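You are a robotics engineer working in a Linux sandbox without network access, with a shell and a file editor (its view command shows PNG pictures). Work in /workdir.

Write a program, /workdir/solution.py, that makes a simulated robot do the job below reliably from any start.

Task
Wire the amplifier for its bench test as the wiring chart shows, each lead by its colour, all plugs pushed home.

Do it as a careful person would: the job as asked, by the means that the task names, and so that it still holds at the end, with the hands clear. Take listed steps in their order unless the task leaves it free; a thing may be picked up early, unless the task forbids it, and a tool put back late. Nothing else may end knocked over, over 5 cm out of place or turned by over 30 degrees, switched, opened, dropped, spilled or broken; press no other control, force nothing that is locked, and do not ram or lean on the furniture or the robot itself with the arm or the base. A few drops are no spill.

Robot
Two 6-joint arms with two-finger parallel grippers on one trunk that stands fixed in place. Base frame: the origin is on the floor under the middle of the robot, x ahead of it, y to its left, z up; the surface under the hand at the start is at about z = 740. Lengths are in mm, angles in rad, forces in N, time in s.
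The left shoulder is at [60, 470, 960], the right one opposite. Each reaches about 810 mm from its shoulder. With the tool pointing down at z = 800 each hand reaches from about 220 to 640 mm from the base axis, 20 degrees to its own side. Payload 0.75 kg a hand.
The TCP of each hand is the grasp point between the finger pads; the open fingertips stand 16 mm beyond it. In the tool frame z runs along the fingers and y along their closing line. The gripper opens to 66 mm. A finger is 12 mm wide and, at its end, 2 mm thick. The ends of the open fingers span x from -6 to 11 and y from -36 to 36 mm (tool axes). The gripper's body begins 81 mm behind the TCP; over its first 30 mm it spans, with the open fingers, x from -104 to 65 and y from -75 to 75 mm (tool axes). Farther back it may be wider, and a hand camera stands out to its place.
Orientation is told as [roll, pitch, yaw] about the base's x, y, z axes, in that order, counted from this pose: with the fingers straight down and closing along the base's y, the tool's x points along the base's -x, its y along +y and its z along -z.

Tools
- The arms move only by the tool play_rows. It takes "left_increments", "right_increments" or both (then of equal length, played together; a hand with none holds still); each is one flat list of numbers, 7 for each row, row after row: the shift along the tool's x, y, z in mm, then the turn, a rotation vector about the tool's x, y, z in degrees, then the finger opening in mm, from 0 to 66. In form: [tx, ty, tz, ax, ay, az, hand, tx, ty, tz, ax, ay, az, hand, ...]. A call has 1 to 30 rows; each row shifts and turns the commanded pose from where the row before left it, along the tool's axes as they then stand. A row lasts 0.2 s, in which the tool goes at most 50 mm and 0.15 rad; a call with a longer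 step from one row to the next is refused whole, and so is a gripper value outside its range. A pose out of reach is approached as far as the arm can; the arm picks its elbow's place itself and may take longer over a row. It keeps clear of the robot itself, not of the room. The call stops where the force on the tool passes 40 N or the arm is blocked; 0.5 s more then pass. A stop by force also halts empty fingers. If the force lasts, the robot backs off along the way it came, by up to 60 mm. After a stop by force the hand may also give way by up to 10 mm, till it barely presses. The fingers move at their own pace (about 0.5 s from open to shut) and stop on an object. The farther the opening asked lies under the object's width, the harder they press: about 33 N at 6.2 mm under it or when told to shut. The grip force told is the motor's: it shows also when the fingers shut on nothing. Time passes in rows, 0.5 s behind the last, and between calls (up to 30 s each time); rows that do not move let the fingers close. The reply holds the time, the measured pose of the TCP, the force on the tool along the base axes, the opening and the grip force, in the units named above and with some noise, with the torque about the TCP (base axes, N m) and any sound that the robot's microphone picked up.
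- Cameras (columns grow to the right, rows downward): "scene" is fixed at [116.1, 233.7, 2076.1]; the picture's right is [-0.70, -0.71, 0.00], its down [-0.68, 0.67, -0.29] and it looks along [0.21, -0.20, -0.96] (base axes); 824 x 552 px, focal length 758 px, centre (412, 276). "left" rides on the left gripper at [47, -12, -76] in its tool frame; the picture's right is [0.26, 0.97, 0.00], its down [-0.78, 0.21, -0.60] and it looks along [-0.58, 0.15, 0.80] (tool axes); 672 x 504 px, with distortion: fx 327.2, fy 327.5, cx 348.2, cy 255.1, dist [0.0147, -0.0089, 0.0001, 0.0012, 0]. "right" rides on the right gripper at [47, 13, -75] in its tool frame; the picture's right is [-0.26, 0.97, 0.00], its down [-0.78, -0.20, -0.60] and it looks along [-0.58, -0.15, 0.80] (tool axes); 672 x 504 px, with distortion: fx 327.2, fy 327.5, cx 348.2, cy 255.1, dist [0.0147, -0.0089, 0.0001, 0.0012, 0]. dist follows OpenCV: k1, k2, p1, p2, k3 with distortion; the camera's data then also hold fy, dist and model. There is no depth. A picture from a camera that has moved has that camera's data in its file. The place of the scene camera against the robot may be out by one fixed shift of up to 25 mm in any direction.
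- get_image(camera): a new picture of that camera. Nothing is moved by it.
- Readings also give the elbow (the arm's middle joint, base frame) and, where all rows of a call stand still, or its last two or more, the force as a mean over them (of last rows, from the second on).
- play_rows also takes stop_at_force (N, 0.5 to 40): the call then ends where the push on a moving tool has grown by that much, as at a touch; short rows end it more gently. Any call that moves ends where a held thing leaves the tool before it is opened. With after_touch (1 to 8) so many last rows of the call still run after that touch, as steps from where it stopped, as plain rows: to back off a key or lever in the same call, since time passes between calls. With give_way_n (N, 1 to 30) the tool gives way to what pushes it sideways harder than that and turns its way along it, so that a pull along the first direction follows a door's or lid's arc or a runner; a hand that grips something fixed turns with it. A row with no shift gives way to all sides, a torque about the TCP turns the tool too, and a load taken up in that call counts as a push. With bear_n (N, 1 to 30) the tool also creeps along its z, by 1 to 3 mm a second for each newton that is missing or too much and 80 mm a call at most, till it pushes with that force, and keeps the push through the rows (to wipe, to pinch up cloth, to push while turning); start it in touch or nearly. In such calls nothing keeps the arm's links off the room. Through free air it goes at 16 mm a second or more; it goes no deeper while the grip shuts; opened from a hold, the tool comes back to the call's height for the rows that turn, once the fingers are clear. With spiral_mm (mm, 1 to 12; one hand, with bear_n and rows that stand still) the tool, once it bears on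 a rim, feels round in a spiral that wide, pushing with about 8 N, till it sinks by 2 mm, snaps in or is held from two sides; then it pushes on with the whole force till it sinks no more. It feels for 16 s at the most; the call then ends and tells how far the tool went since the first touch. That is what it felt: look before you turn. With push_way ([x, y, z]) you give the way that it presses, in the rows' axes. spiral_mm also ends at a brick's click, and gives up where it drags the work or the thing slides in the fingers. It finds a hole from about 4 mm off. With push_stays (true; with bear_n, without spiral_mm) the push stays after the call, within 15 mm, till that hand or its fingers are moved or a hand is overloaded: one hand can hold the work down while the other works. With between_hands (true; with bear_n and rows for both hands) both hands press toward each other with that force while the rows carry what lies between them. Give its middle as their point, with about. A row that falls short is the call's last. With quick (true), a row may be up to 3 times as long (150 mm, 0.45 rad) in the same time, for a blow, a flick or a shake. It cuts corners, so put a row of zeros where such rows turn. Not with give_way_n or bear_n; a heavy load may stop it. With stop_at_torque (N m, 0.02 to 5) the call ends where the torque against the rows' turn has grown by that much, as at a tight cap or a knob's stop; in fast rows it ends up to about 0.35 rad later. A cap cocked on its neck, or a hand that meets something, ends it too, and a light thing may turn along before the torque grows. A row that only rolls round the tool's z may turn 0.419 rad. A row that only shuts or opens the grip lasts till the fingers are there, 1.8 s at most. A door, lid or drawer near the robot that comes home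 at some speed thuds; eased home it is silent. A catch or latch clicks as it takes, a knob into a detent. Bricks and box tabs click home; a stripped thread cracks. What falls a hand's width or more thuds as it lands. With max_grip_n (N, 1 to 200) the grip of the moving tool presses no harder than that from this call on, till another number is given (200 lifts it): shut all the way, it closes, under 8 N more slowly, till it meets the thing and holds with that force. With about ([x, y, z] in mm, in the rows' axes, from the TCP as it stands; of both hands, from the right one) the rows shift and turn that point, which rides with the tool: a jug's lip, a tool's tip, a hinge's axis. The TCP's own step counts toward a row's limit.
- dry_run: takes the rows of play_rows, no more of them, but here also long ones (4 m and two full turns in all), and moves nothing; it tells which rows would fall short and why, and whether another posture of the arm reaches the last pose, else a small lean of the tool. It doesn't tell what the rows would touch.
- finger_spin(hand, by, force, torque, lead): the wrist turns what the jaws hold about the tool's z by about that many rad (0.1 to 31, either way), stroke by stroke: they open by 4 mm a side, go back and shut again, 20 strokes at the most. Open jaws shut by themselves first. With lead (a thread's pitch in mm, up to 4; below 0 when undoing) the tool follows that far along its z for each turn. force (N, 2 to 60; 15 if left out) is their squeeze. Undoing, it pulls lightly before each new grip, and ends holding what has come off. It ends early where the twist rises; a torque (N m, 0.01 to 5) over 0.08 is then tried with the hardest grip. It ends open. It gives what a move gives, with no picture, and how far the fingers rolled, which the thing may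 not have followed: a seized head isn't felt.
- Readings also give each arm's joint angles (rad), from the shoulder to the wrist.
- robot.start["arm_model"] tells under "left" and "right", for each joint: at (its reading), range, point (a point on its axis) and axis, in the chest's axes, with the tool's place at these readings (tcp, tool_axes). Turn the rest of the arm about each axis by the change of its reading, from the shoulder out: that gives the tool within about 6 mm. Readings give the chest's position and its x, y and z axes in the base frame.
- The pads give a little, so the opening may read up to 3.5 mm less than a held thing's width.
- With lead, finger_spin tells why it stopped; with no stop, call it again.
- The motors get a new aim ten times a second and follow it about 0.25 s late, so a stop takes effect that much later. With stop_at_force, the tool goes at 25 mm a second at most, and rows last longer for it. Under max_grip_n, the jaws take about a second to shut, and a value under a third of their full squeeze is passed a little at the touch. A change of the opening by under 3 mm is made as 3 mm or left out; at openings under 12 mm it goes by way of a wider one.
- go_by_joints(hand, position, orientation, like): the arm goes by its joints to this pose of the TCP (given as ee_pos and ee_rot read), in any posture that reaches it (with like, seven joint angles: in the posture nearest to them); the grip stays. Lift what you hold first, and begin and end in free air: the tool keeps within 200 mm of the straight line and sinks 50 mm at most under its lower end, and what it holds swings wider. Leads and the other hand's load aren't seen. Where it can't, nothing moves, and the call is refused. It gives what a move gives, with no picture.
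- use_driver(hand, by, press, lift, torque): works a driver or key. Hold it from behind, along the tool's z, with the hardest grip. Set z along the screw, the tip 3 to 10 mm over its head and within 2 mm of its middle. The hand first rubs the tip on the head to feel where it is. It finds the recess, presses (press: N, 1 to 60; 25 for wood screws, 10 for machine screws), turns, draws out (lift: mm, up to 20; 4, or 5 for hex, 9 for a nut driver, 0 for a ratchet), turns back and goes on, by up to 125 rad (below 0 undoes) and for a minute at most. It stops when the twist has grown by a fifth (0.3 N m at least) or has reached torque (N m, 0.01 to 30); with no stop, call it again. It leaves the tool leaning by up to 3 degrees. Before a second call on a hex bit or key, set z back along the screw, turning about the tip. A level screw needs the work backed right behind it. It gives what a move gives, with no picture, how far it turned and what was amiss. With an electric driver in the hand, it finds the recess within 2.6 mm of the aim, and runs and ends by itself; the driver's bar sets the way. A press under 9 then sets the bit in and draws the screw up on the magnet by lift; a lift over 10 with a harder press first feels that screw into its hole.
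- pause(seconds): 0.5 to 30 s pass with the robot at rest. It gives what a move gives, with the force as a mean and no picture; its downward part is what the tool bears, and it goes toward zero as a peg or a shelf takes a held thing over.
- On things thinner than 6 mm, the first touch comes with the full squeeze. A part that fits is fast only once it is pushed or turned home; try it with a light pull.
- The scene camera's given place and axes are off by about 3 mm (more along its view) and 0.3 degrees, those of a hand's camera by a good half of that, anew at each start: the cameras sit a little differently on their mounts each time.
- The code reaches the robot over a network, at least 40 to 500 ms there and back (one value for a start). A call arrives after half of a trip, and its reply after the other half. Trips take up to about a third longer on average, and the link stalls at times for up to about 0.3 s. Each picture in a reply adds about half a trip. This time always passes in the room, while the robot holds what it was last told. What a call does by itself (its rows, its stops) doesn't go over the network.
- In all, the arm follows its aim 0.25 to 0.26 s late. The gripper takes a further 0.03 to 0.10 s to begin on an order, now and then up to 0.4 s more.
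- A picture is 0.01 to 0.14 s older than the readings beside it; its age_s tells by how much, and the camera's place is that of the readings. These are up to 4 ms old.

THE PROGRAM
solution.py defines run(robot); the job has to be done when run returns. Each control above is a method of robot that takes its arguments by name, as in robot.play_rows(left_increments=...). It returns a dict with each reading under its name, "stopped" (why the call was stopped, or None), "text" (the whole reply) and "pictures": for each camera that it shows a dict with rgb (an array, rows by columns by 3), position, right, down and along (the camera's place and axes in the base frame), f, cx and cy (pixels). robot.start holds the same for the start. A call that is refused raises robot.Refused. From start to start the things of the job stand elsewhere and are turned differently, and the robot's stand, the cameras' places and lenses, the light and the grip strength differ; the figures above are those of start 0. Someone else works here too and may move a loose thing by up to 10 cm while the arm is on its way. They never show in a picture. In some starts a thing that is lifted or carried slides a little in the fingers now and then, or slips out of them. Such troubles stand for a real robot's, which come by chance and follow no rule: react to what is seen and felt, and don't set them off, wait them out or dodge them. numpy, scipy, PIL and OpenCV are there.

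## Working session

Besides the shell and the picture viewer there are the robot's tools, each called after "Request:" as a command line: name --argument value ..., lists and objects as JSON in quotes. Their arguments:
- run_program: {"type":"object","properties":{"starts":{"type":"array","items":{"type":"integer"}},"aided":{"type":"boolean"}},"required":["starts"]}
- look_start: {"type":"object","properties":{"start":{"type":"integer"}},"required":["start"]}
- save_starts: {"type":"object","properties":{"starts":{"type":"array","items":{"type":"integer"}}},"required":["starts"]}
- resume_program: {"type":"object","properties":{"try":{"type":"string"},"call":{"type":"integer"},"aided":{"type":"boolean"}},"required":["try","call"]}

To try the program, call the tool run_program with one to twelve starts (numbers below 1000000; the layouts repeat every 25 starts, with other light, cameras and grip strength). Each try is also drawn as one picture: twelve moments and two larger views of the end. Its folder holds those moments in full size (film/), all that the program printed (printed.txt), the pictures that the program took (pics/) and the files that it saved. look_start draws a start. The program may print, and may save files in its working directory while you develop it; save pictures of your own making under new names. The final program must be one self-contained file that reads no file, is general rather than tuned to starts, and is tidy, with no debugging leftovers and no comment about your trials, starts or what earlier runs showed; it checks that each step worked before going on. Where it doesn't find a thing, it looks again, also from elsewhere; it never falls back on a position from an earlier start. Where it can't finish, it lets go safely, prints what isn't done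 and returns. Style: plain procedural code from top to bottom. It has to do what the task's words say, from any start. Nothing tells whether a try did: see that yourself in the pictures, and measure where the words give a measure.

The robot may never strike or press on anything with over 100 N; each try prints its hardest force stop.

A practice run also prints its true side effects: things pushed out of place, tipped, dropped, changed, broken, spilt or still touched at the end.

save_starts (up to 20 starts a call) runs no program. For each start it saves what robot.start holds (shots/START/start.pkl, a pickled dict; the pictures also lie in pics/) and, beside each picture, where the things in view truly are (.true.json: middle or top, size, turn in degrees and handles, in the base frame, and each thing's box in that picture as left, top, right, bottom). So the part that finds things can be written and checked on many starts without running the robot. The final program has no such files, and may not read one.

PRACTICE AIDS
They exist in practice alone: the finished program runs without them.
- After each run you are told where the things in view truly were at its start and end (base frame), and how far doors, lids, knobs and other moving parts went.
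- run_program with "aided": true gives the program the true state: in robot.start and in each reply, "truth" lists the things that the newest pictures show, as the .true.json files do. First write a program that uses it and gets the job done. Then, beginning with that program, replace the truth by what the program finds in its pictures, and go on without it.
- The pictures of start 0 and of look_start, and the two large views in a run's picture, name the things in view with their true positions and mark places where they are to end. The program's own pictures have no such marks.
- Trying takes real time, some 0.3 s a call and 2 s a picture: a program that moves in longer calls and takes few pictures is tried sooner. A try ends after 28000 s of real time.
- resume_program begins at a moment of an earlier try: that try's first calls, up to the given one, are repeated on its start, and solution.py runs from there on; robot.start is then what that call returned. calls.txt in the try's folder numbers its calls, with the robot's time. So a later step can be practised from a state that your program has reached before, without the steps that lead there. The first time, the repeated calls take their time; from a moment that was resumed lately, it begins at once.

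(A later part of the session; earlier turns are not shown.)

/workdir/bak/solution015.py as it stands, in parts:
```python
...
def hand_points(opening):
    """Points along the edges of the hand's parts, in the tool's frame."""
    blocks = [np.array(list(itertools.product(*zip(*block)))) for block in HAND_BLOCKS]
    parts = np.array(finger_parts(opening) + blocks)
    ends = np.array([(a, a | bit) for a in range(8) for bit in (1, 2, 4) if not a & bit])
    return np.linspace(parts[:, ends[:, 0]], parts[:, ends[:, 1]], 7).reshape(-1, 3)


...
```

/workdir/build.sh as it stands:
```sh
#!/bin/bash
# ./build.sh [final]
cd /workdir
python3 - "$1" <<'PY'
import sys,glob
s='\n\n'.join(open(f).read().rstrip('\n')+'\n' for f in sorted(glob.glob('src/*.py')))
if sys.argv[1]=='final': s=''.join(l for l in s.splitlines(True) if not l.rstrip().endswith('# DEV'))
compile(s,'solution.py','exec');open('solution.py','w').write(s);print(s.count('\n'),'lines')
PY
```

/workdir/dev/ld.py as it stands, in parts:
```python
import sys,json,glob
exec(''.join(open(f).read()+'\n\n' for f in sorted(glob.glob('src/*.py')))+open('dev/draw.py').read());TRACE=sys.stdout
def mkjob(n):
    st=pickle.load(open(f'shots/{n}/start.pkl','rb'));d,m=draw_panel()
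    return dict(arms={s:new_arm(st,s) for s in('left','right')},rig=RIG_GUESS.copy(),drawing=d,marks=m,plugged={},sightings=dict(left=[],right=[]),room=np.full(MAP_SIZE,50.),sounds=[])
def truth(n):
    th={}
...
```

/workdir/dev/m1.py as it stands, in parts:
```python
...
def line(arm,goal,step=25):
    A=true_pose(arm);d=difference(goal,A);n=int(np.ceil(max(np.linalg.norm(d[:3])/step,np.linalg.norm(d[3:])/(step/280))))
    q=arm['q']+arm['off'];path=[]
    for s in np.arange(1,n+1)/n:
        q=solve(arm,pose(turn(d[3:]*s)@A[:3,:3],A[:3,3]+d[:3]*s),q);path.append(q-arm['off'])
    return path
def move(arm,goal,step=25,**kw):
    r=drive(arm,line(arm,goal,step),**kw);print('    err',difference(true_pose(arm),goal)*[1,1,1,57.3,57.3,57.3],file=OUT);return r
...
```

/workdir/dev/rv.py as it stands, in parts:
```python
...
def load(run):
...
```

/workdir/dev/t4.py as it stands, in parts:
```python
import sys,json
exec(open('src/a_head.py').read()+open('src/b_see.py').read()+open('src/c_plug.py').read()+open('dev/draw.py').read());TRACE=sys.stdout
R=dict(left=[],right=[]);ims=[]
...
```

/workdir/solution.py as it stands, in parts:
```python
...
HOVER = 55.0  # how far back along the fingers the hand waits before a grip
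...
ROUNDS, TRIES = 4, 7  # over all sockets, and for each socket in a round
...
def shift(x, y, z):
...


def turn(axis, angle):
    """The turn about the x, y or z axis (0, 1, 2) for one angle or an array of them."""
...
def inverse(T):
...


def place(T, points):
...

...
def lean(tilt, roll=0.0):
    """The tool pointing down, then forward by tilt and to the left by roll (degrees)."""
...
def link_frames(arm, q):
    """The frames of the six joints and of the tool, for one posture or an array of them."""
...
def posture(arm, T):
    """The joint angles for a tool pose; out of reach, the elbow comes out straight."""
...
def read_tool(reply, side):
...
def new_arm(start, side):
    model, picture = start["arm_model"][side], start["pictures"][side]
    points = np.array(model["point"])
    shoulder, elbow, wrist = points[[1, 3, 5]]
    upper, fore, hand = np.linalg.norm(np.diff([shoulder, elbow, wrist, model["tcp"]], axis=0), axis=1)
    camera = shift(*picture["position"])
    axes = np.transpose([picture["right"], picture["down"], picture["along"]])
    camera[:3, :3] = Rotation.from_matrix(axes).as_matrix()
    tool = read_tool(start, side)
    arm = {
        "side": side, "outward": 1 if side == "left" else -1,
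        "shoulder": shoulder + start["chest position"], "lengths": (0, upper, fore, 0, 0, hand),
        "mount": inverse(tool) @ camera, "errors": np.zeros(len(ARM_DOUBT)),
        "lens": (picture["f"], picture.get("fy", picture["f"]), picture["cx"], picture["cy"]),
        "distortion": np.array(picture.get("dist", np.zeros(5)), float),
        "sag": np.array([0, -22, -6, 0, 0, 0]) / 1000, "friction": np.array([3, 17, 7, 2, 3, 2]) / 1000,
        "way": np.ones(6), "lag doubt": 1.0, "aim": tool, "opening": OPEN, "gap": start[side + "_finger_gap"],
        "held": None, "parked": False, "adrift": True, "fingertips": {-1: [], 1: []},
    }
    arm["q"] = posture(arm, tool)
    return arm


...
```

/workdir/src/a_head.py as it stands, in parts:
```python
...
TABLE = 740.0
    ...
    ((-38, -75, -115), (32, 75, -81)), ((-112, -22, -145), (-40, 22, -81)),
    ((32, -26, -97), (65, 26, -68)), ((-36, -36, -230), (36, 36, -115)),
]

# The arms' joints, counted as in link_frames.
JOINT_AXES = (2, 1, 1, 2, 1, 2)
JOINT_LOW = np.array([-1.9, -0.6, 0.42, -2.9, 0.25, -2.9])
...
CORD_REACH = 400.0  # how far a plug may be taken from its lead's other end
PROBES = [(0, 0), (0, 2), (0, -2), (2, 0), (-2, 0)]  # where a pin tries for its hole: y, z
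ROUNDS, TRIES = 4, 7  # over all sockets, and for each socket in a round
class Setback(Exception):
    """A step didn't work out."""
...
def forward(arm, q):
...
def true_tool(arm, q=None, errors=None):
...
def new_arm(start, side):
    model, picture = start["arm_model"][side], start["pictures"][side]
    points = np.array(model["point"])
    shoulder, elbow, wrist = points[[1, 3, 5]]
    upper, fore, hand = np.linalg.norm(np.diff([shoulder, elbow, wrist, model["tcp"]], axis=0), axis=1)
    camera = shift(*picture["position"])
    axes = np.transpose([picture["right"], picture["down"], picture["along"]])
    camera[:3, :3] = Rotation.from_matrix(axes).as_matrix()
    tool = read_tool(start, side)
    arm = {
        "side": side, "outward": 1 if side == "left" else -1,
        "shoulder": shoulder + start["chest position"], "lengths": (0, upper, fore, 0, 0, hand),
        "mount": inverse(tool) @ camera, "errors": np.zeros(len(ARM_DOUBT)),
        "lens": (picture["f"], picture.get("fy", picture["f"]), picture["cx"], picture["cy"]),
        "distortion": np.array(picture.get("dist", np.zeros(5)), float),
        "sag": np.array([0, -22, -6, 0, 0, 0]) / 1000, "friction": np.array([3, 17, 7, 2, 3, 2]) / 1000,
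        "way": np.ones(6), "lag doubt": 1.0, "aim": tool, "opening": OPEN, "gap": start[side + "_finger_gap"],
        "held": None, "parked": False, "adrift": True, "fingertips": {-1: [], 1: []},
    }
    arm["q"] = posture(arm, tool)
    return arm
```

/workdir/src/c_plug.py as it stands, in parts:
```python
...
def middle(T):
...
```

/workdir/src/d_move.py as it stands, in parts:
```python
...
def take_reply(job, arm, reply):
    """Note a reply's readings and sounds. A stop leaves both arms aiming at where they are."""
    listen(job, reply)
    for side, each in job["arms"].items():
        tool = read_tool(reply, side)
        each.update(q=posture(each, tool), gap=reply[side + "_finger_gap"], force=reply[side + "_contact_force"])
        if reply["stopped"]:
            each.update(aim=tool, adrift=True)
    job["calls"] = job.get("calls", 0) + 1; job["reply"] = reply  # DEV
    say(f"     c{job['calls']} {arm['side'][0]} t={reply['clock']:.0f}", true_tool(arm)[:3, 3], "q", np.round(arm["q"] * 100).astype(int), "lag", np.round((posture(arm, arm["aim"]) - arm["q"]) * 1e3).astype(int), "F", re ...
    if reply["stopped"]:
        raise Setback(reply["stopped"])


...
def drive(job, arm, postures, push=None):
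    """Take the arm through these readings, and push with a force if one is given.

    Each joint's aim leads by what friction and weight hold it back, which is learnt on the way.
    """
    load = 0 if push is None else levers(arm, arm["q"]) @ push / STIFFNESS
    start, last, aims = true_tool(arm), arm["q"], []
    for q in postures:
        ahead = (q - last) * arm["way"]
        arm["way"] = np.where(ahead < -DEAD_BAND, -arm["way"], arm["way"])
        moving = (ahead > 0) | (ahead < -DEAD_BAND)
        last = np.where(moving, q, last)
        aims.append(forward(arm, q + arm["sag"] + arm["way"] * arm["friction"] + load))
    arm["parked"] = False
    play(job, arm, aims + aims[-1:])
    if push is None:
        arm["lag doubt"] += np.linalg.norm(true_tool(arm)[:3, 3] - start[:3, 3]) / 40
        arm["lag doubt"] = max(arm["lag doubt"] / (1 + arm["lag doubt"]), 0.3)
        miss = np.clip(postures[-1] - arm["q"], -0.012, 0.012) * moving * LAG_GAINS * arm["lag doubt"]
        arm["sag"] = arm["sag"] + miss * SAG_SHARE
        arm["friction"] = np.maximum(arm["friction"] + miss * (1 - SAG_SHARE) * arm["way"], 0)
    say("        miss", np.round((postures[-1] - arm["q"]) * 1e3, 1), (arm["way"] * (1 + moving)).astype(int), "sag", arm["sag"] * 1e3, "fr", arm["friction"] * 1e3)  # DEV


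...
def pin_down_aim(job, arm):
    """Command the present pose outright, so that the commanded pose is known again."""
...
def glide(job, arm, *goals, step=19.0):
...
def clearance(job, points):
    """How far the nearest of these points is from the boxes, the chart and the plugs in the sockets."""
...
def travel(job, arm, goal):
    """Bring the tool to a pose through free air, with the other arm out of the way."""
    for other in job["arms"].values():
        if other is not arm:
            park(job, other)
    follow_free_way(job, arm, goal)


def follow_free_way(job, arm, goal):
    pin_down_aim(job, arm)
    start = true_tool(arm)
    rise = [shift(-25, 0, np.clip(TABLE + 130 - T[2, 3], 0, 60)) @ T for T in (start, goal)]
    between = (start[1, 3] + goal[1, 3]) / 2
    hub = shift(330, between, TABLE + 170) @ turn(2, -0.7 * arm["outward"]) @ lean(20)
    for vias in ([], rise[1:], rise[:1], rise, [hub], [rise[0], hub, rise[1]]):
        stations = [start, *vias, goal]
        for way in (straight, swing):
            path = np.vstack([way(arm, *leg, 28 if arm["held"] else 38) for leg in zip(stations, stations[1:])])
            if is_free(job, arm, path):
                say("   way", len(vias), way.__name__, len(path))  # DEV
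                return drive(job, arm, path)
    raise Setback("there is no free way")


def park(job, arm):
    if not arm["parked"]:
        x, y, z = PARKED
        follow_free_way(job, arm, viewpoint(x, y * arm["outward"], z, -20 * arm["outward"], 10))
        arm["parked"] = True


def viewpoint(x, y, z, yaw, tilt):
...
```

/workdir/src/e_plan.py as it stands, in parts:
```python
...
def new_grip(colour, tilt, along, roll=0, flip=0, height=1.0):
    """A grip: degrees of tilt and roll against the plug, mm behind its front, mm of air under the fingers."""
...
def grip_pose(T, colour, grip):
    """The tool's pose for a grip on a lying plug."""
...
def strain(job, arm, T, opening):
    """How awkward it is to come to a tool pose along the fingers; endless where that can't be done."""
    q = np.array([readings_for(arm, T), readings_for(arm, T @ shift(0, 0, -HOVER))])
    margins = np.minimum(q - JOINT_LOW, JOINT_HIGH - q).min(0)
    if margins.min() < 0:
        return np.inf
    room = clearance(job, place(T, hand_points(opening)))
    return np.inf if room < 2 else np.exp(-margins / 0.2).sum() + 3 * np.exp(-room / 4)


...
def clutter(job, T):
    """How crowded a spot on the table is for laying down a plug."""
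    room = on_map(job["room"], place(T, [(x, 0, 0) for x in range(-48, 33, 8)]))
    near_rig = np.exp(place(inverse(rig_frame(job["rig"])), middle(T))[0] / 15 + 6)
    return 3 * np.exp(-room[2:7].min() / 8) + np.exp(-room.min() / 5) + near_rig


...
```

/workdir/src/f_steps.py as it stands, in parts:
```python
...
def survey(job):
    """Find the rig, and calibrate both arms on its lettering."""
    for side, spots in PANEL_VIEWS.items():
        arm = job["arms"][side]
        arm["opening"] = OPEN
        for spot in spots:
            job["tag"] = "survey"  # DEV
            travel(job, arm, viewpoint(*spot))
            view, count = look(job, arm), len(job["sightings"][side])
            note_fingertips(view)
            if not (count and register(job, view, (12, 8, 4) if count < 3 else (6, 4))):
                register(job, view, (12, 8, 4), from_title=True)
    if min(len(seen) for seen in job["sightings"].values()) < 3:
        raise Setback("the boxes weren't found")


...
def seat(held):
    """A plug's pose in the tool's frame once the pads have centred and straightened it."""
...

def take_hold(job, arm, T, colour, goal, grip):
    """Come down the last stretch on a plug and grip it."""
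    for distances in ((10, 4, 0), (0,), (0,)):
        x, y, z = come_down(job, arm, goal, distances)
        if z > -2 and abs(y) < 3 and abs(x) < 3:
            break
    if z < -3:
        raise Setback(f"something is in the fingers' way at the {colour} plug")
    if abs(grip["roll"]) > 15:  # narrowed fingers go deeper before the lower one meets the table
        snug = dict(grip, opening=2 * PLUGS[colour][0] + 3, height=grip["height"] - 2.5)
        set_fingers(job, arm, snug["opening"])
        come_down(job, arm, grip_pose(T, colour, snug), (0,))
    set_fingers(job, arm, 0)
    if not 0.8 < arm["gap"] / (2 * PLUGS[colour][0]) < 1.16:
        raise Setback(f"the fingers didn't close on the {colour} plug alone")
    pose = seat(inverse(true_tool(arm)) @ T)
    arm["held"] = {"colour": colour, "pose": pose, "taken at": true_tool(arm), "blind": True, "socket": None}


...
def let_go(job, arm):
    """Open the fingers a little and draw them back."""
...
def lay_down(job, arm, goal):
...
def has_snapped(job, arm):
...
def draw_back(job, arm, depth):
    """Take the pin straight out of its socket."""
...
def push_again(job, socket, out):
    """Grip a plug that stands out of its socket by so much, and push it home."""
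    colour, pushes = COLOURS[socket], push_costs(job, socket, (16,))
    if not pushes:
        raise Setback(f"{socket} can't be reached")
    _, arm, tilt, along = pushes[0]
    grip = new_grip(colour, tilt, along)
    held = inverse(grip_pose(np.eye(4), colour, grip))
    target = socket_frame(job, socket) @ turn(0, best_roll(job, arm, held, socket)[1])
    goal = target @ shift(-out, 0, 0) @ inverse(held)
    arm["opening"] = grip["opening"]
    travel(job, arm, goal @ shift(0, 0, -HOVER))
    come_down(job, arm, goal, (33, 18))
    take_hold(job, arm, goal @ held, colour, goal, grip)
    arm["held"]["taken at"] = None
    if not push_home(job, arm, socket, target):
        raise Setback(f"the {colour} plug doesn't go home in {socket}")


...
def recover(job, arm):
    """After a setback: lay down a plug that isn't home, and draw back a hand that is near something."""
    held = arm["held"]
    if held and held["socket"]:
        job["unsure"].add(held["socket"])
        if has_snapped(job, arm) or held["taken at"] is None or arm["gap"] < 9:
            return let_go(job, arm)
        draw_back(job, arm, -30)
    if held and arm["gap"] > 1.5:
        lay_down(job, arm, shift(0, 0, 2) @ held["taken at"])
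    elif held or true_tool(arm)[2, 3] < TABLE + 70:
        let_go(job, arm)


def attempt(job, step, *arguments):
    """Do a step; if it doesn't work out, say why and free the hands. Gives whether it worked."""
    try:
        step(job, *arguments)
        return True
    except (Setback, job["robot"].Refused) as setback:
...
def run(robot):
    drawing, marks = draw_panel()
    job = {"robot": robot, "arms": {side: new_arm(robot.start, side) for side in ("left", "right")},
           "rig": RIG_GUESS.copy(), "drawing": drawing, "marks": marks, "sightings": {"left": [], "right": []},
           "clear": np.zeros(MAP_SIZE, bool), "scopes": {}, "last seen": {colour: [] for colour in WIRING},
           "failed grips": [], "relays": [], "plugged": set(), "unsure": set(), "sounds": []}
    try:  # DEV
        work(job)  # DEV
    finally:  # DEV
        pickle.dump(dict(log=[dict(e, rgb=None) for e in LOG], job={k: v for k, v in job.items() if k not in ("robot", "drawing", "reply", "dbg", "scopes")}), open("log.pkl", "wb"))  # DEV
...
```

```bash
cd /workdir && cp bak/solution015.py solution.py && cat > dev/t25.py <<'EOF'
exec(open('dev/ld.py').read())
job=mkjob(0)
for side,y,z,yaw,tilt,roll,t in pickle.load(open('runs/017_start22/exp.pkl','rb')):
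    m=re.search(r"short: row 2 \(row 2: (.*?); short by ([\d.]+) mm and ([\d.]+)",t)
    if not m:
        if 'every' in t: print(side,y,yaw,tilt,roll,'free')
        continue
    x=100+float(m[2]);T=shift(x,y,z)@turn(2,np.radians(yaw))@lean(tilt,roll)
    P=place(T,hand_points(24));arm=job['arms'][side];F=link_frames(arm,posture(arm,T))
    ax=place(T,[(0,0,-k) for k in (0,50,100,150,200)])[:,0]
    print(side,y,yaw,tilt,roll,'x',x,m[1][-12:],'rot',m[3],'minx',P[P[:,0].argmin()].round(),'wrist',F[4][:3,3].round(),ax.round())
EOF
python3 dev/t25.py
```

```text
left 320 0 0 0 x 233.0 robot's body rot 0.0 minx [168. 294. 857.] wrist [233. 320. 960.] [233. 233. 233. 233. 233.]
left 320 0 25 0 x 268.0 robot's body rot 0.0 minx [138. 284. 953.] wrist [184. 320. 941.] [268. 247. 226. 205. 183.]
left 320 45 20 0 x 258.0 robot's body rot 0.0 minx [153. 266. 964.] wrist [210. 272. 948.] [258. 246. 234. 222. 210.]
left 320 -90 20 0 x 251.0 robot's body rot 0.0 minx [176. 324. 881.] wrist [251. 388. 948.] [251. 251. 251. 251. 251.]
left 320 90 20 0 x 251.0 robot's body rot 0.0 minx [176. 316. 881.] wrist [251. 252. 948.] [251. 251. 251. 251. 251.]
left 320 -90 0 0 x 244.0 robot's body rot 0.0 minx [169. 282. 875.] wrist [244. 320. 960.] [244. 244. 244. 244. 244.]
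left 320 90 0 0 x 248.0 robot's body rot 0.0 minx [173. 358. 875.] wrist [248. 320. 960.] [248. 248. 248. 248. 248.]
left 320 -90 15 -20 x 221.0 robot's body rot 0.0 minx [174. 372. 851.] wrist [287. 372. 941.] [221. 238. 254. 271. 287.]
left 320 90 15 20 x 221.0 robot's body rot 0.0 minx [174. 268. 851.] wrist [287. 268. 941.] [221. 238. 254. 271. 287.]
left 320 -135 15 0 x 227.0 robot's body rot 0.0 minx [150. 274. 867.] wrist [264. 357. 953.] [227. 236. 245. 254. 264.]
left 240 0 0 0 x 231.0 robot's body rot 0.0 minx [166. 214. 857.] wrist [231. 240. 960.] [231. 231. 231. 231. 231.]
left 240 0 25 0 x 270.0 robot's body rot 0.0 minx [140. 204. 953.] wrist [186. 240. 941.] [270. 249. 228. 207. 185.]
left 240 45 20 0 x 259.0 robot's body rot 0.0 minx [154. 186. 964.] wrist [211. 192. 948.] [259. 247. 235. 223. 211.]
left 240 -90 20 0 x 251.0 robot's body rot 0.0 minx [176. 244. 881.] wrist [251. 308. 948.] [251. 251. 251. 251. 251.]
left 240 90 20 0 x 251.0 robot's body rot 0.0 minx [176. 236. 881.] wrist [251. 172. 948.] [251. 251. 251. 251. 251.]
left 240 -90 0 0 x 236.0 robot's body rot 0.0 minx [161. 202. 875.] wrist [236. 240. 960.] [236. 236. 236. 236. 236.]
left 240 90 0 0 x 236.0 robot's body rot 0.0 minx [161. 278. 875.] wrist [236. 240. 960.] [236. 236. 236. 236. 236.]
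left 240 -90 15 -20 x 221.0 robot's body rot 0.0 minx [174. 292. 851.] wrist [287. 292. 941.] [221. 238. 254. 271. 287.]
left 240 90 15 20 x 221.0 robot's body rot 0.0 minx [174. 188. 851.] wrist [287. 188. 941.] [221. 238. 254. 271. 287.]
left 240 -135 15 0 x 227.0 robot's body rot 0.0 minx [150. 194. 867.] wrist [264. 277. 953.] [227. 236. 245. 254. 264.]
left 160 0 0 0 x 230.0 robot's body rot 0.0 minx [165. 134. 857.] wrist [230. 160. 960.] [230. 230. 230. 230. 230.]
left 160 0 25 0 x 271.0 robot's body rot 0.0 minx [141. 124. 953.] wrist [187. 160. 941.] [271. 250. 229. 208. 186.]
left 160 45 20 0 x 260.0 robot's body rot 0.0 minx [155. 106. 964.] wrist [212. 112. 948.] [260. 248. 236. 224. 212.]
left 160 -90 20 0 x 251.0 robot's body rot 0.0 minx [176. 164. 881.] wrist [251. 228. 948.] [251. 251. 251. 251. 251.]
left 160 90 20 0 x 251.0 robot's body rot 0.0 minx [176. 156. 881.] wrist [251.  92. 948.] [251. 251. 251. 251. 251.]
left 160 -90 0 0 x 236.0 robot's body rot 0.0 minx [161. 122. 875.] wrist [236. 160. 960.] [236. 236. 236. 236. 236.]
left 160 90 0 0 x 236.0 robot's body rot 0.0 minx [161. 198. 875.] wrist [236. 160. 960.] [236. 236. 236. 236. 236.]
left 160 -90 15 -20 x 221.0 robot's body rot 0.0 minx [174. 212. 851.] wrist [287. 212. 941.] [221. 238. 254. 271. 287.]
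left 160 90 15 20 x 221.0 robot's body rot 0.0 minx [174. 108. 851.] wrist [287. 108. 941.] [221. 238. 254. 271. 287.]
left 160 -135 15 0 x 227.0 robot's body rot 0.0 minx [150. 114. 867.] wrist [264. 197. 953.] [227. 236. 245. 254. 264.]
left 80 0 0 0 x 205.0 robot's body rot 0.0 minx [140.  54. 857.] wrist [205.  80. 960.] [205. 205. 205. 205. 205.]
left 80 0 25 0 x 270.0 robot's body rot 0.0 minx [140.  44. 953.] wrist [186.  80. 941.] [270. 249. 228. 207. 185.]
left 80 -45 20 0 x 258.0 robot's body rot 0.0 minx [153. 134. 964.] wrist [210. 128. 948.] [258. 246. 234. 222. 210.]
left 80 45 20 0 x 258.0 robot's body rot 0.0 minx [153.  26. 964.] wrist [210.  32. 948.] [258. 246. 234. 222. 210.]
left 80 -90 20 0 x 250.0 robot's body rot 0.0 minx [175.  84. 881.] wrist [250. 148. 948.] [250. 250. 250. 250. 250.]
left 80 90 20 0 x 251.0 robot's body rot 0.0 minx [176.  76. 881.] wrist [251.  12. 948.] [251. 251. 251. 251. 251.]
left 80 -90 0 0 x 236.0 robot's body rot 0.0 minx [161.  42. 875.] wrist [236.  80. 960.] [236. 236. 236. 236. 236.]
left 80 90 0 0 x 236.0 robot's body rot 0.0 minx [161. 118. 875.] wrist [236.  80. 960.] [236. 236. 236. 236. 236.]
left 80 -90 15 -20 x 221.0 robot's body rot 0.0 minx [174. 132. 851.] wrist [287. 132. 941.] [221. 238. 254. 271. 287.]
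left 80 90 15 20 x 221.0 robot's body rot 0.0 minx [174.  28. 851.] wrist [287.  28. 941.] [221. 238. 254. 271. 287.]
left 80 -135 15 0 x 227.0 robot's body rot 0.0 minx [150.  34. 867.] wrist [264. 117. 953.] [227. 236. 245. 254. 264.]
left 0 0 0 0 x 205.0 robot's body rot 0.0 minx [140. -26. 857.] wrist [205.  -0. 960.] [205. 205. 205. 205. 205.]
left 0 0 25 0 x 270.0 robot's body rot 0.0 minx [140. -36. 953.] wrist [186.   0. 941.] [270. 249. 228. 207. 185.]
left 0 -45 20 0 x 258.0 robot's body rot 0.0 minx [153.  54. 964.] wrist [210.  48. 948.] [258. 246. 234. 222. 210.]
left 0 45 20 0 x 258.0 robot's body rot 0.0 minx [153. -54. 964.] wrist [210. -48. 948.] [258. 246. 234. 222. 210.]
left 0 -90 20 0 x 250.0 robot's body rot 0.0 minx [175.   4. 881.] wrist [250.  68. 948.] [250. 250. 250. 250. 250.]
left 0 -90 0 0 x 236.0 robot's body rot 0.0 minx [161. -38. 875.] wrist [236.   0. 960.] [236. 236. 236. 236. 236.]
left 0 90 0 0 x 236.0 robot's body rot 0.0 minx [161.  38. 875.] wrist [236.   0. 960.] [236. 236. 236. 236. 236.]
left 0 -90 15 -20 x 221.0 robot's body rot 0.0 minx [174.  52. 851.] wrist [287.  52. 941.] [221. 238. 254. 271. 287.]
left 0 -135 15 0 x 225.0 robot's body rot 0.0 minx [148. -46. 867.] wrist [262.  37. 953.] [225. 234. 243. 252. 262.]
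left -80 0 25 0 x 270.0 robot's body rot 0.0 minx [ 140. -116.  953.] wrist [186. -80. 941.] [270. 249. 228. 207. 185.]
left -80 -45 20 0 x 256.0 robot's body rot 0.0 minx [151. -26. 964.] wrist [208. -32. 948.] [256. 244. 232. 220. 208.]
left -80 -90 20 0 x 248.0 robot's body rot 0.0 minx [173. -76. 881.] wrist [248. -12. 948.] [248. 248. 248. 248. 248.]
right -400 0 0 0 x 232.0 robot's body rot 0.0 minx [ 167. -426.  857.] wrist [ 232. -400.  960.] [232. 232. 232. 232. 232.]
right -400 0 25 0 x 268.0 robot's body rot 0.0 minx [ 138. -436.  953.] wrist [ 184. -400.  941.] [268. 247. 226. 205. 183.]
right -400 -45 20 0 x 258.0 robot's body rot 0.0 minx [ 153. -346.  964.] wrist [ 210. -352.  948.] [258. 246. 234. 222. 210.]
right -400 -90 20 0 x 250.0 robot's body rot 0.0 minx [ 175. -396.  881.] wrist [ 250. -332.  948.] [250. 250. 250. 250. 250.]
right -400 90 20 0 x 250.0 robot's body rot 0.0 minx [ 175. -404.  881.] wrist [ 250. -468.  948.] [250. 250. 250. 250. 250.]
right -400 -90 0 0 x 250.0 robot's body rot 0.0 minx [ 175. -438.  875.] wrist [ 250. -400.  960.] [250. 250. 250. 250. 250.]
right -400 90 0 0 x 248.0 robot's body rot 0.0 minx [ 173. -362.  875.] wrist [ 248. -400.  960.] [248. 248. 248. 248. 248.]
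right -400 -90 15 -20 x 219.0 robot's body rot 0.0 minx [ 172. -348.  851.] wrist [ 285. -348.  941.] [219. 236. 252. 269. 285.]
right -400 90 15 20 x 219.0 robot's body rot 0.0 minx [ 172. -452.  851.] wrist [ 285. -452.  941.] [219. 236. 252. 269. 285.]
right -400 -135 15 0 x 227.0 robot's body rot 0.0 minx [ 150. -446.  867.] wrist [ 264. -363.  953.] [227. 236. 245. 254. 264.]
right -400 135 15 0 x 225.0 robot's body rot 0.0 minx [ 148. -354.  867.] wrist [ 262. -437.  953.] [225. 234. 243. 252. 262.]
right -320 0 0 0 x 231.0 robot's body rot 0.0 minx [ 166. -346.  857.] wrist [ 231. -320.  960.] [231. 231. 231. 231. 231.]
right -320 0 25 0 x 268.0 robot's body rot 0.0 minx [ 138. -356.  953.] wrist [ 184. -320.  941.] [268. 247. 226. 205. 183.]
right -320 -45 20 0 x 258.0 robot's body rot 0.0 minx [ 153. -266.  964.] wrist [ 210. -272.  948.] [258. 246. 234. 222. 210.]
right -320 -90 20 0 x 250.0 robot's body rot 0.0 minx [ 175. -316.  881.] wrist [ 250. -252.  948.] [250. 250. 250. 250. 250.]
right -320 90 20 0 x 250.0 robot's body rot 0.0 minx [ 175. -324.  881.] wrist [ 250. -388.  948.] [250. 250. 250. 250. 250.]
right -320 -90 0 0 x 248.0 robot's body rot 0.0 minx [ 173. -358.  875.] wrist [ 248. -320.  960.] [248. 248. 248. 248. 248.]
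right -320 90 0 0 x 247.0 robot's body rot 0.0 minx [ 172. -282.  875.] wrist [ 247. -320.  960.] [247. 247. 247. 247. 247.]
right -320 -90 15 -20 x 219.0 robot's body rot 0.0 minx [ 172. -268.  851.] wrist [ 285. -268.  941.] [219. 236. 252. 269. 285.]
right -320 90 15 20 x 219.0 robot's body rot 0.0 minx [ 172. -372.  851.] wrist [ 285. -372.  941.] [219. 236. 252. 269. 285.]
right -320 135 15 0 x 225.0 robot's body rot 0.0 minx [ 148. -274.  867.] wrist [ 262. -357.  953.] [225. 234. 243. 252. 262.]
right -240 0 0 0 x 232.0 robot's body rot 0.0 minx [ 167. -266.  857.] wrist [ 232. -240.  960.] [232. 232. 232. 232. 232.]
right -240 0 25 0 x 270.0 robot's body rot 0.0 minx [ 140. -276.  953.] wrist [ 186. -240.  941.] [270. 249. 228. 207. 185.]
right -240 -45 20 0 x 259.0 robot's body rot 0.0 minx [ 154. -186.  964.] wrist [ 211. -192.  948.] [259. 247. 235. 223. 211.]
right -240 -90 20 0 x 250.0 robot's body rot 0.0 minx [ 175. -236.  881.] wrist [ 250. -172.  948.] [250. 250. 250. 250. 250.]
right -240 90 20 0 x 250.0 robot's body rot 0.0 minx [ 175. -244.  881.] wrist [ 250. -308.  948.] [250. 250. 250. 250. 250.]
right -240 -90 0 0 x 236.0 robot's body rot 0.0 minx [ 161. -278.  875.] wrist [ 236. -240.  960.] [236. 236. 236. 236. 236.]
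right -240 90 0 0 x 236.0 robot's body rot 0.0 minx [ 161. -202.  875.] wrist [ 236. -240.  960.] [236. 236. 236. 236. 236.]
right -240 -90 15 -20 x 219.0 robot's body rot 0.0 minx [ 172. -188.  851.] wrist [ 285. -188.  941.] [219. 236. 252. 269. 285.]
right -240 90 15 20 x 219.0 robot's body rot 0.0 minx [ 172. -292.  851.] wrist [ 285. -292.  941.] [219. 236. 252. 269. 285.]
right -240 135 15 0 x 225.0 robot's body rot 0.0 minx [ 148. -194.  867.] wrist [ 262. -277.  953.] [225. 234. 243. 252. 262.]
right -160 0 0 0 x 231.0 robot's body rot 0.0 minx [ 166. -186.  857.] wrist [ 231. -160.  960.] [231. 231. 231. 231. 231.]
right -160 0 25 0 x 270.0 robot's body rot 0.0 minx [ 140. -196.  953.] wrist [ 186. -160.  941.] [270. 249. 228. 207. 185.]
right -160 -45 20 0 x 258.0 robot's body rot 0.0 minx [ 153. -106.  964.] wrist [ 210. -112.  948.] [258. 246. 234. 222. 210.]
right -160 -90 20 0 x 250.0 robot's body rot 0.0 minx [ 175. -156.  881.] wrist [250. -92. 948.] [250. 250. 250. 250. 250.]
right -160 90 20 0 x 250.0 robot's body rot 0.0 minx [ 175. -164.  881.] wrist [ 250. -228.  948.] [250. 250. 250. 250. 250.]
right -160 -90 0 0 x 236.0 robot's body rot 0.0 minx [ 161. -198.  875.] wrist [ 236. -160.  960.] [236. 236. 236. 236. 236.]
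right -160 90 0 0 x 236.0 robot's body rot 0.0 minx [ 161. -122.  875.] wrist [ 236. -160.  960.] [236. 236. 236. 236. 236.]
right -160 -90 15 -20 x 219.0 robot's body rot 0.0 minx [ 172. -108.  851.] wrist [ 285. -108.  941.] [219. 236. 252. 269. 285.]
right -160 90 15 20 x 221.0 robot's body rot 0.0 minx [ 174. -212.  851.] wrist [ 287. -212.  941.] [221. 238. 254. 271. 287.]
right -160 135 15 0 x 225.0 robot's body rot 0.0 minx [ 148. -114.  867.] wrist [ 262. -197.  953.] [225. 234. 243. 252. 262.]
right -80 0 0 0 x 230.0 robot's body rot 0.0 minx [ 165. -106.  857.] wrist [230. -80. 960.] [230. 230. 230. 230. 230.]
right -80 0 25 0 x 270.0 robot's body rot 0.0 minx [ 140. -116.  953.] wrist [186. -80. 941.] [270. 249. 228. 207. 185.]
right -80 -45 20 0 x 258.0 robot's body rot 0.0 minx [153. -26. 964.] wrist [210. -32. 948.] [258. 246. 234. 222. 210.]
right -80 45 20 0 x 258.0 robot's body rot 0.0 minx [ 153. -134.  964.] wrist [ 210. -128.  948.] [258. 246. 234. 222. 210.]
right -80 -90 20 0 x 250.0 robot's body rot 0.0 minx [175. -76. 881.] wrist [250. -12. 948.] [250. 250. 250. 250. 250.]
right -80 90 20 0 x 250.0 robot's body rot 0.0 minx [175. -84. 881.] wrist [ 250. -148.  948.] [250. 250. 250. 250. 250.]
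right -80 -90 0 0 x 236.0 robot's body rot 0.0 minx [ 161. -118.  875.] wrist [236. -80. 960.] [236. 236. 236. 236. 236.]
right -80 90 0 0 x 236.0 robot's body rot 0.0 minx [161. -42. 875.] wrist [236. -80. 960.] [236. 236. 236. 236. 236.]
right -80 -90 15 -20 x 219.0 robot's body rot 0.0 minx [172. -28. 851.] wrist [285. -28. 941.] [219. 236. 252. 269. 285.]
right -80 90 15 20 x 221.0 robot's body rot 0.0 minx [ 174. -132.  851.] wrist [ 287. -132.  941.] [221. 238. 254. 271. 287.]
right -80 135 15 0 x 225.0 robot's body rot 0.0 minx [148. -34. 867.] wrist [ 262. -117.  953.] [225. 234. 243. 252. 262.]
right 0 0 25 0 x 268.0 robot's body rot 0.0 minx [138. -36. 953.] wrist [184.   0. 941.] [268. 247. 226. 205. 183.]
right 0 45 20 0 x 256.0 robot's body rot 0.0 minx [151. -54. 964.] wrist [208. -48. 948.] [256. 244. 232. 220. 208.]
right 0 90 20 0 x 250.0 robot's body rot 0.0 minx [175.  -4. 881.] wrist [250. -68. 948.] [250. 250. 250. 250. 250.]
right 0 90 15 20 x 221.0 robot's body rot 0.0 minx [174. -52. 851.] wrist [287. -52. 941.] [221. 238. 254. 271. 287.]
right 0 135 15 0 x 225.0 robot's body rot 0.0 minx [148.  46. 867.] wrist [262. -37. 953.] [225. 234. 243. 252. 262.]
```

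```bash
cd /workdir && python3 - <<'EOF'
import re
def sub(f,a,b,n=1):
    s=open(f).read(); assert s.count(a)==n,(f,a,s.count(a)); open(f,'w').write(s.replace(a,b))
A,D,E,F='src/a_head.py','src/d_move.py','src/e_plan.py','src/f_steps.py'
sub(A,'''    ((32, -26, -97), (65, 26, -68)), ((-36, -36, -230), (36, 36, -115)),
]
''','''    ((32, -26, -97), (65, 26, -68)), ((-36, -36, -230), (36, 36, -115)),
]
HAND_EXTREMES = [(0, y, z) for y in (-75, 75) for z in (-81, -115)] + [(65, 0, -97), (-112, 0, -100), (0, 0, -220)]
TRUNK_LIMIT = 177.0  # the robot lets those points come no nearer to its trunk than this x
''')
sub(A,'''PROBES = ''','''TUG = 30.0  # N; more than the joints' friction shows in free air
PROBES = ''')
sub(A,'''        "held": None, "parked": False, "adrift": True, "fingertips": {-1: [], 1: []},
''','''        "held": None, "taken at": None, "parked": False, "adrift": True, "caught": False,
        "fingertips": {-1: [], 1: []},
''')
sub(D,'''    if reply["stopped"]:
        raise Setback(reply["stopped"])
''','''    if reply["stopped"]:
        arm["caught"] = True
        raise Setback(reply["stopped"])
''')
sub(D,'''    if push is None:
        arm["lag doubt"] +=''','''    if push is None:
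        arm["adrift"] |= abs(postures[-1] - arm["q"]).max() > 0.04
        arm["lag doubt"] +=''')
sub(D,'''    follow_free_way(job, arm, goal)


def follow_free_way(job, arm, goal):
    pin_down_aim(job, arm)
    start = true_tool(arm)
''','''    go_to(job, arm, goal)


def go_to(job, arm, goal):
    pin_down_aim(job, arm)
    drive(job, arm, free_way(job, arm, goal))
    if np.linalg.norm(arm["force"]) > TUG:
        arm["caught"] = True
        raise Setback("a cord holds the hand back")


def free_way(job, arm, goal):
    start = true_tool(arm)
''')
sub(D,'''                return drive(job, arm, path)
''','''                return path
''')
sub(D,'''        follow_free_way(job, arm, viewpoint(''','''        go_to(job, arm, viewpoint(''')
sub(E,'''    room = clearance(job, place(T, hand_points(opening)))
''','''    nearest = min(place(tool, HAND_EXTREMES)[:, 0].min() for tool in forward(arm, q))
    room = min(clearance(job, place(T, hand_points(opening))), nearest - TRUNK_LIMIT)
''')
sub(E,'''    return 3 * np.exp(-room[2:7].min() / 8) + np.exp(-room.min() / 5) + near_rig
''','''    near_snags = sum(3 * np.exp(-np.linalg.norm((middle(T) - snag)[:2]) / 80) for snag in job["snags"])
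    return 3 * np.exp(-room[2:7].min() / 8) + np.exp(-room.min() / 5) + near_rig + near_snags
''')
sub(E,'"""How crowded a spot on the table is for laying down a plug."""','"""How ill a spot on the table suits for laying down a plug."""')
sub(F,'''"pose": pose, "taken at": true_tool(arm), "blind"''','''"pose": pose, "blind"''')
sub(F,'''    take_hold(job, arm, T, colour, goal, grip)
    back =''','''    take_hold(job, arm, T, colour, goal, grip)
    arm["taken at"] = true_tool(arm)
    back =''')
sub(F,'''    arm["held"]["taken at"] = None
''','''    arm["taken at"] = None
''')
sub(F,'''    """After a setback: lay down a plug that isn't home, and draw back a hand that is near something."""
    held = arm["held"]
    if held and held["socket"]:
        job["unsure"].add(held["socket"])
        if has_snapped(job, arm) or held["taken at"] is None or arm["gap"] < 9:
            return let_go(job, arm)
        draw_back(job, arm, -30)
    if held and arm["gap"] > 1.5:
        lay_down(job, arm, shift(0, 0, 2) @ held["taken at"])
    elif held or true_tool(arm)[2, 3] < TABLE + 70:
''','''    """After a setback: lay down a plug that isn't home, and draw back a hand that is near something.

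    A hand that is caught in a cord opens where it took its last plug, as the cords are slack there.
    """
    held, caught, arm["caught"] = arm["held"], arm["caught"], False
    if held and held["socket"]:
        job["unsure"].add(held["socket"])
        if has_snapped(job, arm) or arm["taken at"] is None or arm["gap"] < 9:
            return let_go(job, arm)
        draw_back(job, arm, -30)
    elif caught:
        job["snags"].append(true_tool(arm)[:3, 3])
    if held and arm["gap"] > 1.5:
        lay_down(job, arm, shift(0, 0, 2) @ arm["taken at"])
    elif caught and arm["taken at"] is not None:
        lay_down(job, arm, shift(0, 0, 25) @ arm["taken at"])
    elif held or true_tool(arm)[2, 3] < TABLE + 70:
''')
sub(F,'''"failed grips": [], "relays": [],''','''"failed grips": [], "relays": [], "snags": [],''')
EOF
grep -n "taken at" src/*.py; ./build.sh; grep -n "play_rows\|go_by" runs/015_start23/calls.txt | sed -n '395,400p' | cut -c1-200; head -5 runs/015_start23/calls.txt | cut -c1-200
```

```text
src/a_head.py:238:        "held": None, "taken at": None, "parked": False, "adrift": True, "caught": False,
src/f_steps.py:138:    arm["taken at"] = true_tool(arm)
src/f_steps.py:302:    arm["taken at"] = None
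src/f_steps.py:368:        if has_snapped(job, arm) or arm["taken at"] is None or arm["gap"] < 9:
src/f_steps.py:374:        lay_down(job, arm, shift(0, 0, 2) @ arm["taken at"])
src/f_steps.py:375:    elif caught and arm["taken at"] is not None:
src/f_steps.py:376:        lay_down(job, arm, shift(0, 0, 25) @ arm["taken at"])
1582 lines
475:475 671.9 s play_rows
476:476 672.9 s play_rows
477:477 674.4 s play_rows
478:478 677.2 s play_rows
479:479 679.3 s play_rows
480:480 680.8 s play_rows
1 1.1 s go_by_joints
2 2.8 s play_rows
3 3.7 s go_by_joints
4 5.8 s play_rows
5 6.0 s get_image
```

```bash
cd /workdir && python3 - <<'EOF'
def sub(f,a,b,n=1):
    s=open(f).read(); assert s.count(a)==n,(f,a,s.count(a)); open(f,'w').write(s.replace(a,b))
sub('src/f_steps.py','''    elif caught and arm["taken at"] is not None:
''','''    elif caught and arm["taken at"] is not None:
        arm["opening"] = 24.0
''')
EOF
./build.sh && python3 - <<'EOF'
import pickle,base64,numpy as np
L=pickle.load(open('/workdir/runs/015_start23/log.pkl','rb'))
j=L['job'];e=L['log'][79]
print(e['plugged'],e['fit'][0])
d=dict(rig=j['rig'],sightings=j['sightings'],arms={s:{k:a[k] for k in('errors','sag','friction','fingertips')} for s,a in j['arms'].items()},plugged=e['plugged'],T=e['fit'][1],sounds=[])
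s=open('/workdir/solution.py').read()
s+='''

import base64
DATA = pickle.loads(base64.b64decode(%r))
def work(job):
    job.update(rig=DATA["rig"], sightings=DATA["sightings"], plugged=DATA["plugged"], handled=0)
    for s, a in DATA["arms"].items():
        job["arms"][s].update(a)
    job["arms"]["left"]["parked"] = True
    arm, T = job["arms"]["right"], DATA["T"]
    arm["opening"] = 0.0
    job["last seen"]["blue"] = [middle(T)]
    grip = new_grip("blue", -10, 25, 12)
    def first(job):
        pin_down_aim(job, arm)
        arm["held"] = {"colour": "blue", "pose": seat(inverse(true_tool(arm)) @ T), "blind": True, "socket": None}
        arm["taken at"] = true_tool(arm)
        job["failed grips"].append((middle(T), grip))
        back = shift(*-40 * T[:2, 0], 5) @ grip_pose(T, "blue", grip)
        glide(job, arm, back, back @ shift(0, 0, -HOVER), step=12)
        laid = shift(360, -90, 0) @ turn(2, np.radians(30)) @ shift(*-middle(T)[:2], 0) @ T
        lay_down(job, arm, grip_pose(laid, "blue", grip))
    attempt(job, first)
    for _ in range(TRIES):
        if "CH3" not in job["plugged"]:
            attempt(job, wire, "CH3")
    for arm in job["arms"].values():
        attempt(job, park, arm)
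''' % base64.b64encode(pickle.dumps(d,protocol=4))
s=s.replace('''model, picture = start["arm_model"][side], start["pictures"][side]''','''model, picture = start["arm_model"][side], start["pictures"][side]''')
open('/workdir/solution.py','w').write(s)
EOF
ls dev; grep -n "resume\|robot.start" dev/*.py | head
```

```text
1583 lines
{'REF', 'battery OUT', 'CH1', 'DC', 'TRIG', 'tester A', 'tester B', 'tester REF', 'trigger OUT'} blue
V.pkl
a1.py
a2.py
a3.py
a4.py
a5.py
a6.py
a7.py
a8.py
ba.pkl
ba1.py
ba2.py
ba3.pkl
ba3.py
base.py
crop.py
draw.py
e1.py
e2.py
e3.py
e4.py
e5.py
e6.py
e7.py
e8.py
exp17.py
f1.py
fake.py
g1.py
job1.pkl
kin.py
lag1.py
lag2.py
ld.py
lib0.py
m1.py
mont.py
mosaic.png
p1.py
p2.py
pins.py
res0.py
rv.py
t1.py
t10.py
t11.py
t12.py
t13.py
t14.py
t15.py
t16.py
t17.py
t18.py
t19.py
t2.py
t20.py
t21.py
t22.py
t23.py
t24.py
t25.py
t3.py
t4.py
t5.py
t6.py
t7.py
t8.py
t9.py
tr.sh
tracks.pkl
vis.py
dev/base.py:10:    S['robot']=robot; S['last']=robot.start; LOG.append(dict(tag='start',r=robot.start))
dev/base.py:12:        S[h]=dict(p=np.array(robot.start[h+'_ee_pos']),R=rpy(robot.start[h+'_ee_rot']),g=robot.start[h+'_finger_gap'])
dev/e3.py:2:    LOG.append(dict(tag='start',r=robot.start))
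dev/exp17.py:2:    job = {"robot": robot, "arms": {side: new_arm(robot.start, side) for side in ("left", "right")}, "sounds": []}
dev/lib0.py:34:    st=robot.start;m=st['arm_model'][h];c=np.array(st['chest position']);ax=np.array(m['axis'])[JOINTS]
dev/m1.py:35:    st=robot.start;m=st['arm_model'][h];c=np.array(st['chest position']);ax=np.array(m['axis'])[JOINTS]
dev/res0.py:2:    G=pickle.load(open(f'/workdir/runs/{run}/log.pkl','rb'));now=robot.start;print(list(now.keys()))
```

```bash
cd /workdir && cat > dev/mk_snag.py <<'EOF'
import pickle,base64,numpy as np,os
os.system('./build.sh')
L=pickle.load(open('/workdir/runs/015_start23/log.pkl','rb'))
j=L['job'];e=L['log'][79]
d=dict(rig=j['rig'],sightings=j['sightings'],arms=j['arms'],plugged=e['plugged'],T=e['fit'][1],sounds=[])
s=open('/workdir/solution.py').read()
s+='''

import base64
DATA = pickle.loads(base64.b64decode(%r))
def new_arm(start, side):
    arm = DATA["arms"][side]
    tool = read_tool(start, side)
    arm.update(aim=tool, q=posture(arm, tool), gap=start[side + "_finger_gap"], adrift=True, caught=False, held=None)
    arm["taken at"] = None
    return arm
def work(job):
    job.update(rig=DATA["rig"], sightings=DATA["sightings"], plugged=DATA["plugged"], handled=0)
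    job["arms"]["left"]["parked"] = True
    arm, T = job["arms"]["right"], DATA["T"]
    arm["opening"] = 0.0
    job["last seen"]["blue"] = [middle(T)]
    grip = new_grip("blue", -10, 25, 12)
    def first(job):
        arm["aim"] = forward(arm, arm["q"] + np.array([-5, -5, -15, 5, 2, -8]) / 1000); arm["adrift"] = False
        arm["held"] = {"colour": "blue", "pose": seat(inverse(true_tool(arm)) @ T), "blind": True, "socket": None}
        arm["taken at"] = true_tool(arm)
        job["failed grips"].append((middle(T), grip))
        back = shift(*-40 * T[:2, 0], 5) @ grip_pose(T, "blue", grip)
        glide(job, arm, back, back @ shift(0, 0, -HOVER), step=12)
        laid = shift(360, -90, 0) @ turn(2, np.radians(30)) @ shift(*-middle(T)[:2], 0) @ T
        lay_down(job, arm, grip_pose(laid, "blue", grip))
    attempt(job, first)
    for _ in range(TRIES):
        if "CH3" not in job["plugged"]:
            attempt(job, wire, "CH3")
    for arm in job["arms"].values():
        attempt(job, park, arm)
''' % base64.b64encode(pickle.dumps(d,protocol=4))
open('/workdir/solution.py','w').write(s)
EOF
python3 dev/mk_snag.py; ls -la solution.py
```

```text
1583 lines
-rw-r--r-- 1 agent agent 122687 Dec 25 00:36 solution.py
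```

Request:
resume_program --try "015_start23" --call 477 --aided true

```text
start 23: the program ran to its end; ended at 770 s after 62 calls; force stops 2, the hardest at 40 N; side effects: none; picture: runs/018_start23/film.png
truly, at the start (base frame, mm): red lead middle [474.0, 102.0, 743.0]; red plug middle [480.0, -36.0, 746.0], turned 5.0 degrees; red plug middle [442.0, -32.0, 746.0], turned 165.0 degrees; blue lead middle [337.0, 114.0, 743.0]; blue plug middle [379.0, -17.0, 746.0], turned -180.0 degrees; blue plug middle [342.0, -24.0, 746.0], turned 20.0 degrees; yellow lead middle [440.0, 21.0, 743.0]; yellow plug middle [421.0, -115.0, 746.0], turned -8.0 degrees; yellow plug middle [385.0, -103.0, 746.0], turned -8.0 degrees; green lead middle [417.0, -379.0, 744.0]; green plug middle [497.0, -254.0, 747.0], turned 150.0 degrees; green plug middle [460.0, -244.0, 747.0], turned 155.0 degrees; black lead middle [346.0, -313.0, 744.0]; black plug middle [326.0, -180.0, 746.0], turned 22.0 degrees; black plug middle [289.0, -188.0, 746.0], turned 25.0 degrees; wiring chart middle [758.0, -71.0, 891.0], turned -95.0 degrees
truly, at the end (base frame, mm): red lead middle [424.0, 27.0, 760.0]; red plug middle [539.0, 160.0, 778.0], turned 101.0 degrees; red plug middle [541.0, -30.0, 778.0], turned -90.0 degrees; blue lead middle [428.0, -14.0, 765.0]; blue plug middle [541.0, -134.0, 778.0], turned 90.0 degrees; blue plug middle [540.0, 110.0, 778.0], turned 98.0 degrees; yellow lead middle [446.0, -58.0, 758.0]; yellow plug middle [541.0, -186.0, 778.0], turned -95.0 degrees; yellow plug middle [541.0, 60.0, 778.0], turned 93.0 degrees; green lead middle [423.0, -318.0, 755.0]; green plug middle [549.0, -238.0, 778.0], turned -89.0 degrees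; green plug middle [549.0, -390.0, 778.0], turned -88.0 degrees; black lead middle [416.0, -399.0, 754.0]; black plug middle [539.0, -495.0, 778.0], turned 89.0 degrees; black plug middle [539.0, -290.0, 777.0], turned -79.0 degrees; finger link middle [369.0, -735.0, 778.0], turned 90.0 degrees
stopped in row 7 (right hand): the force on the tool passed its limit at 40 N (the readings are from after the stop); the commanded pose is now the measured one
```

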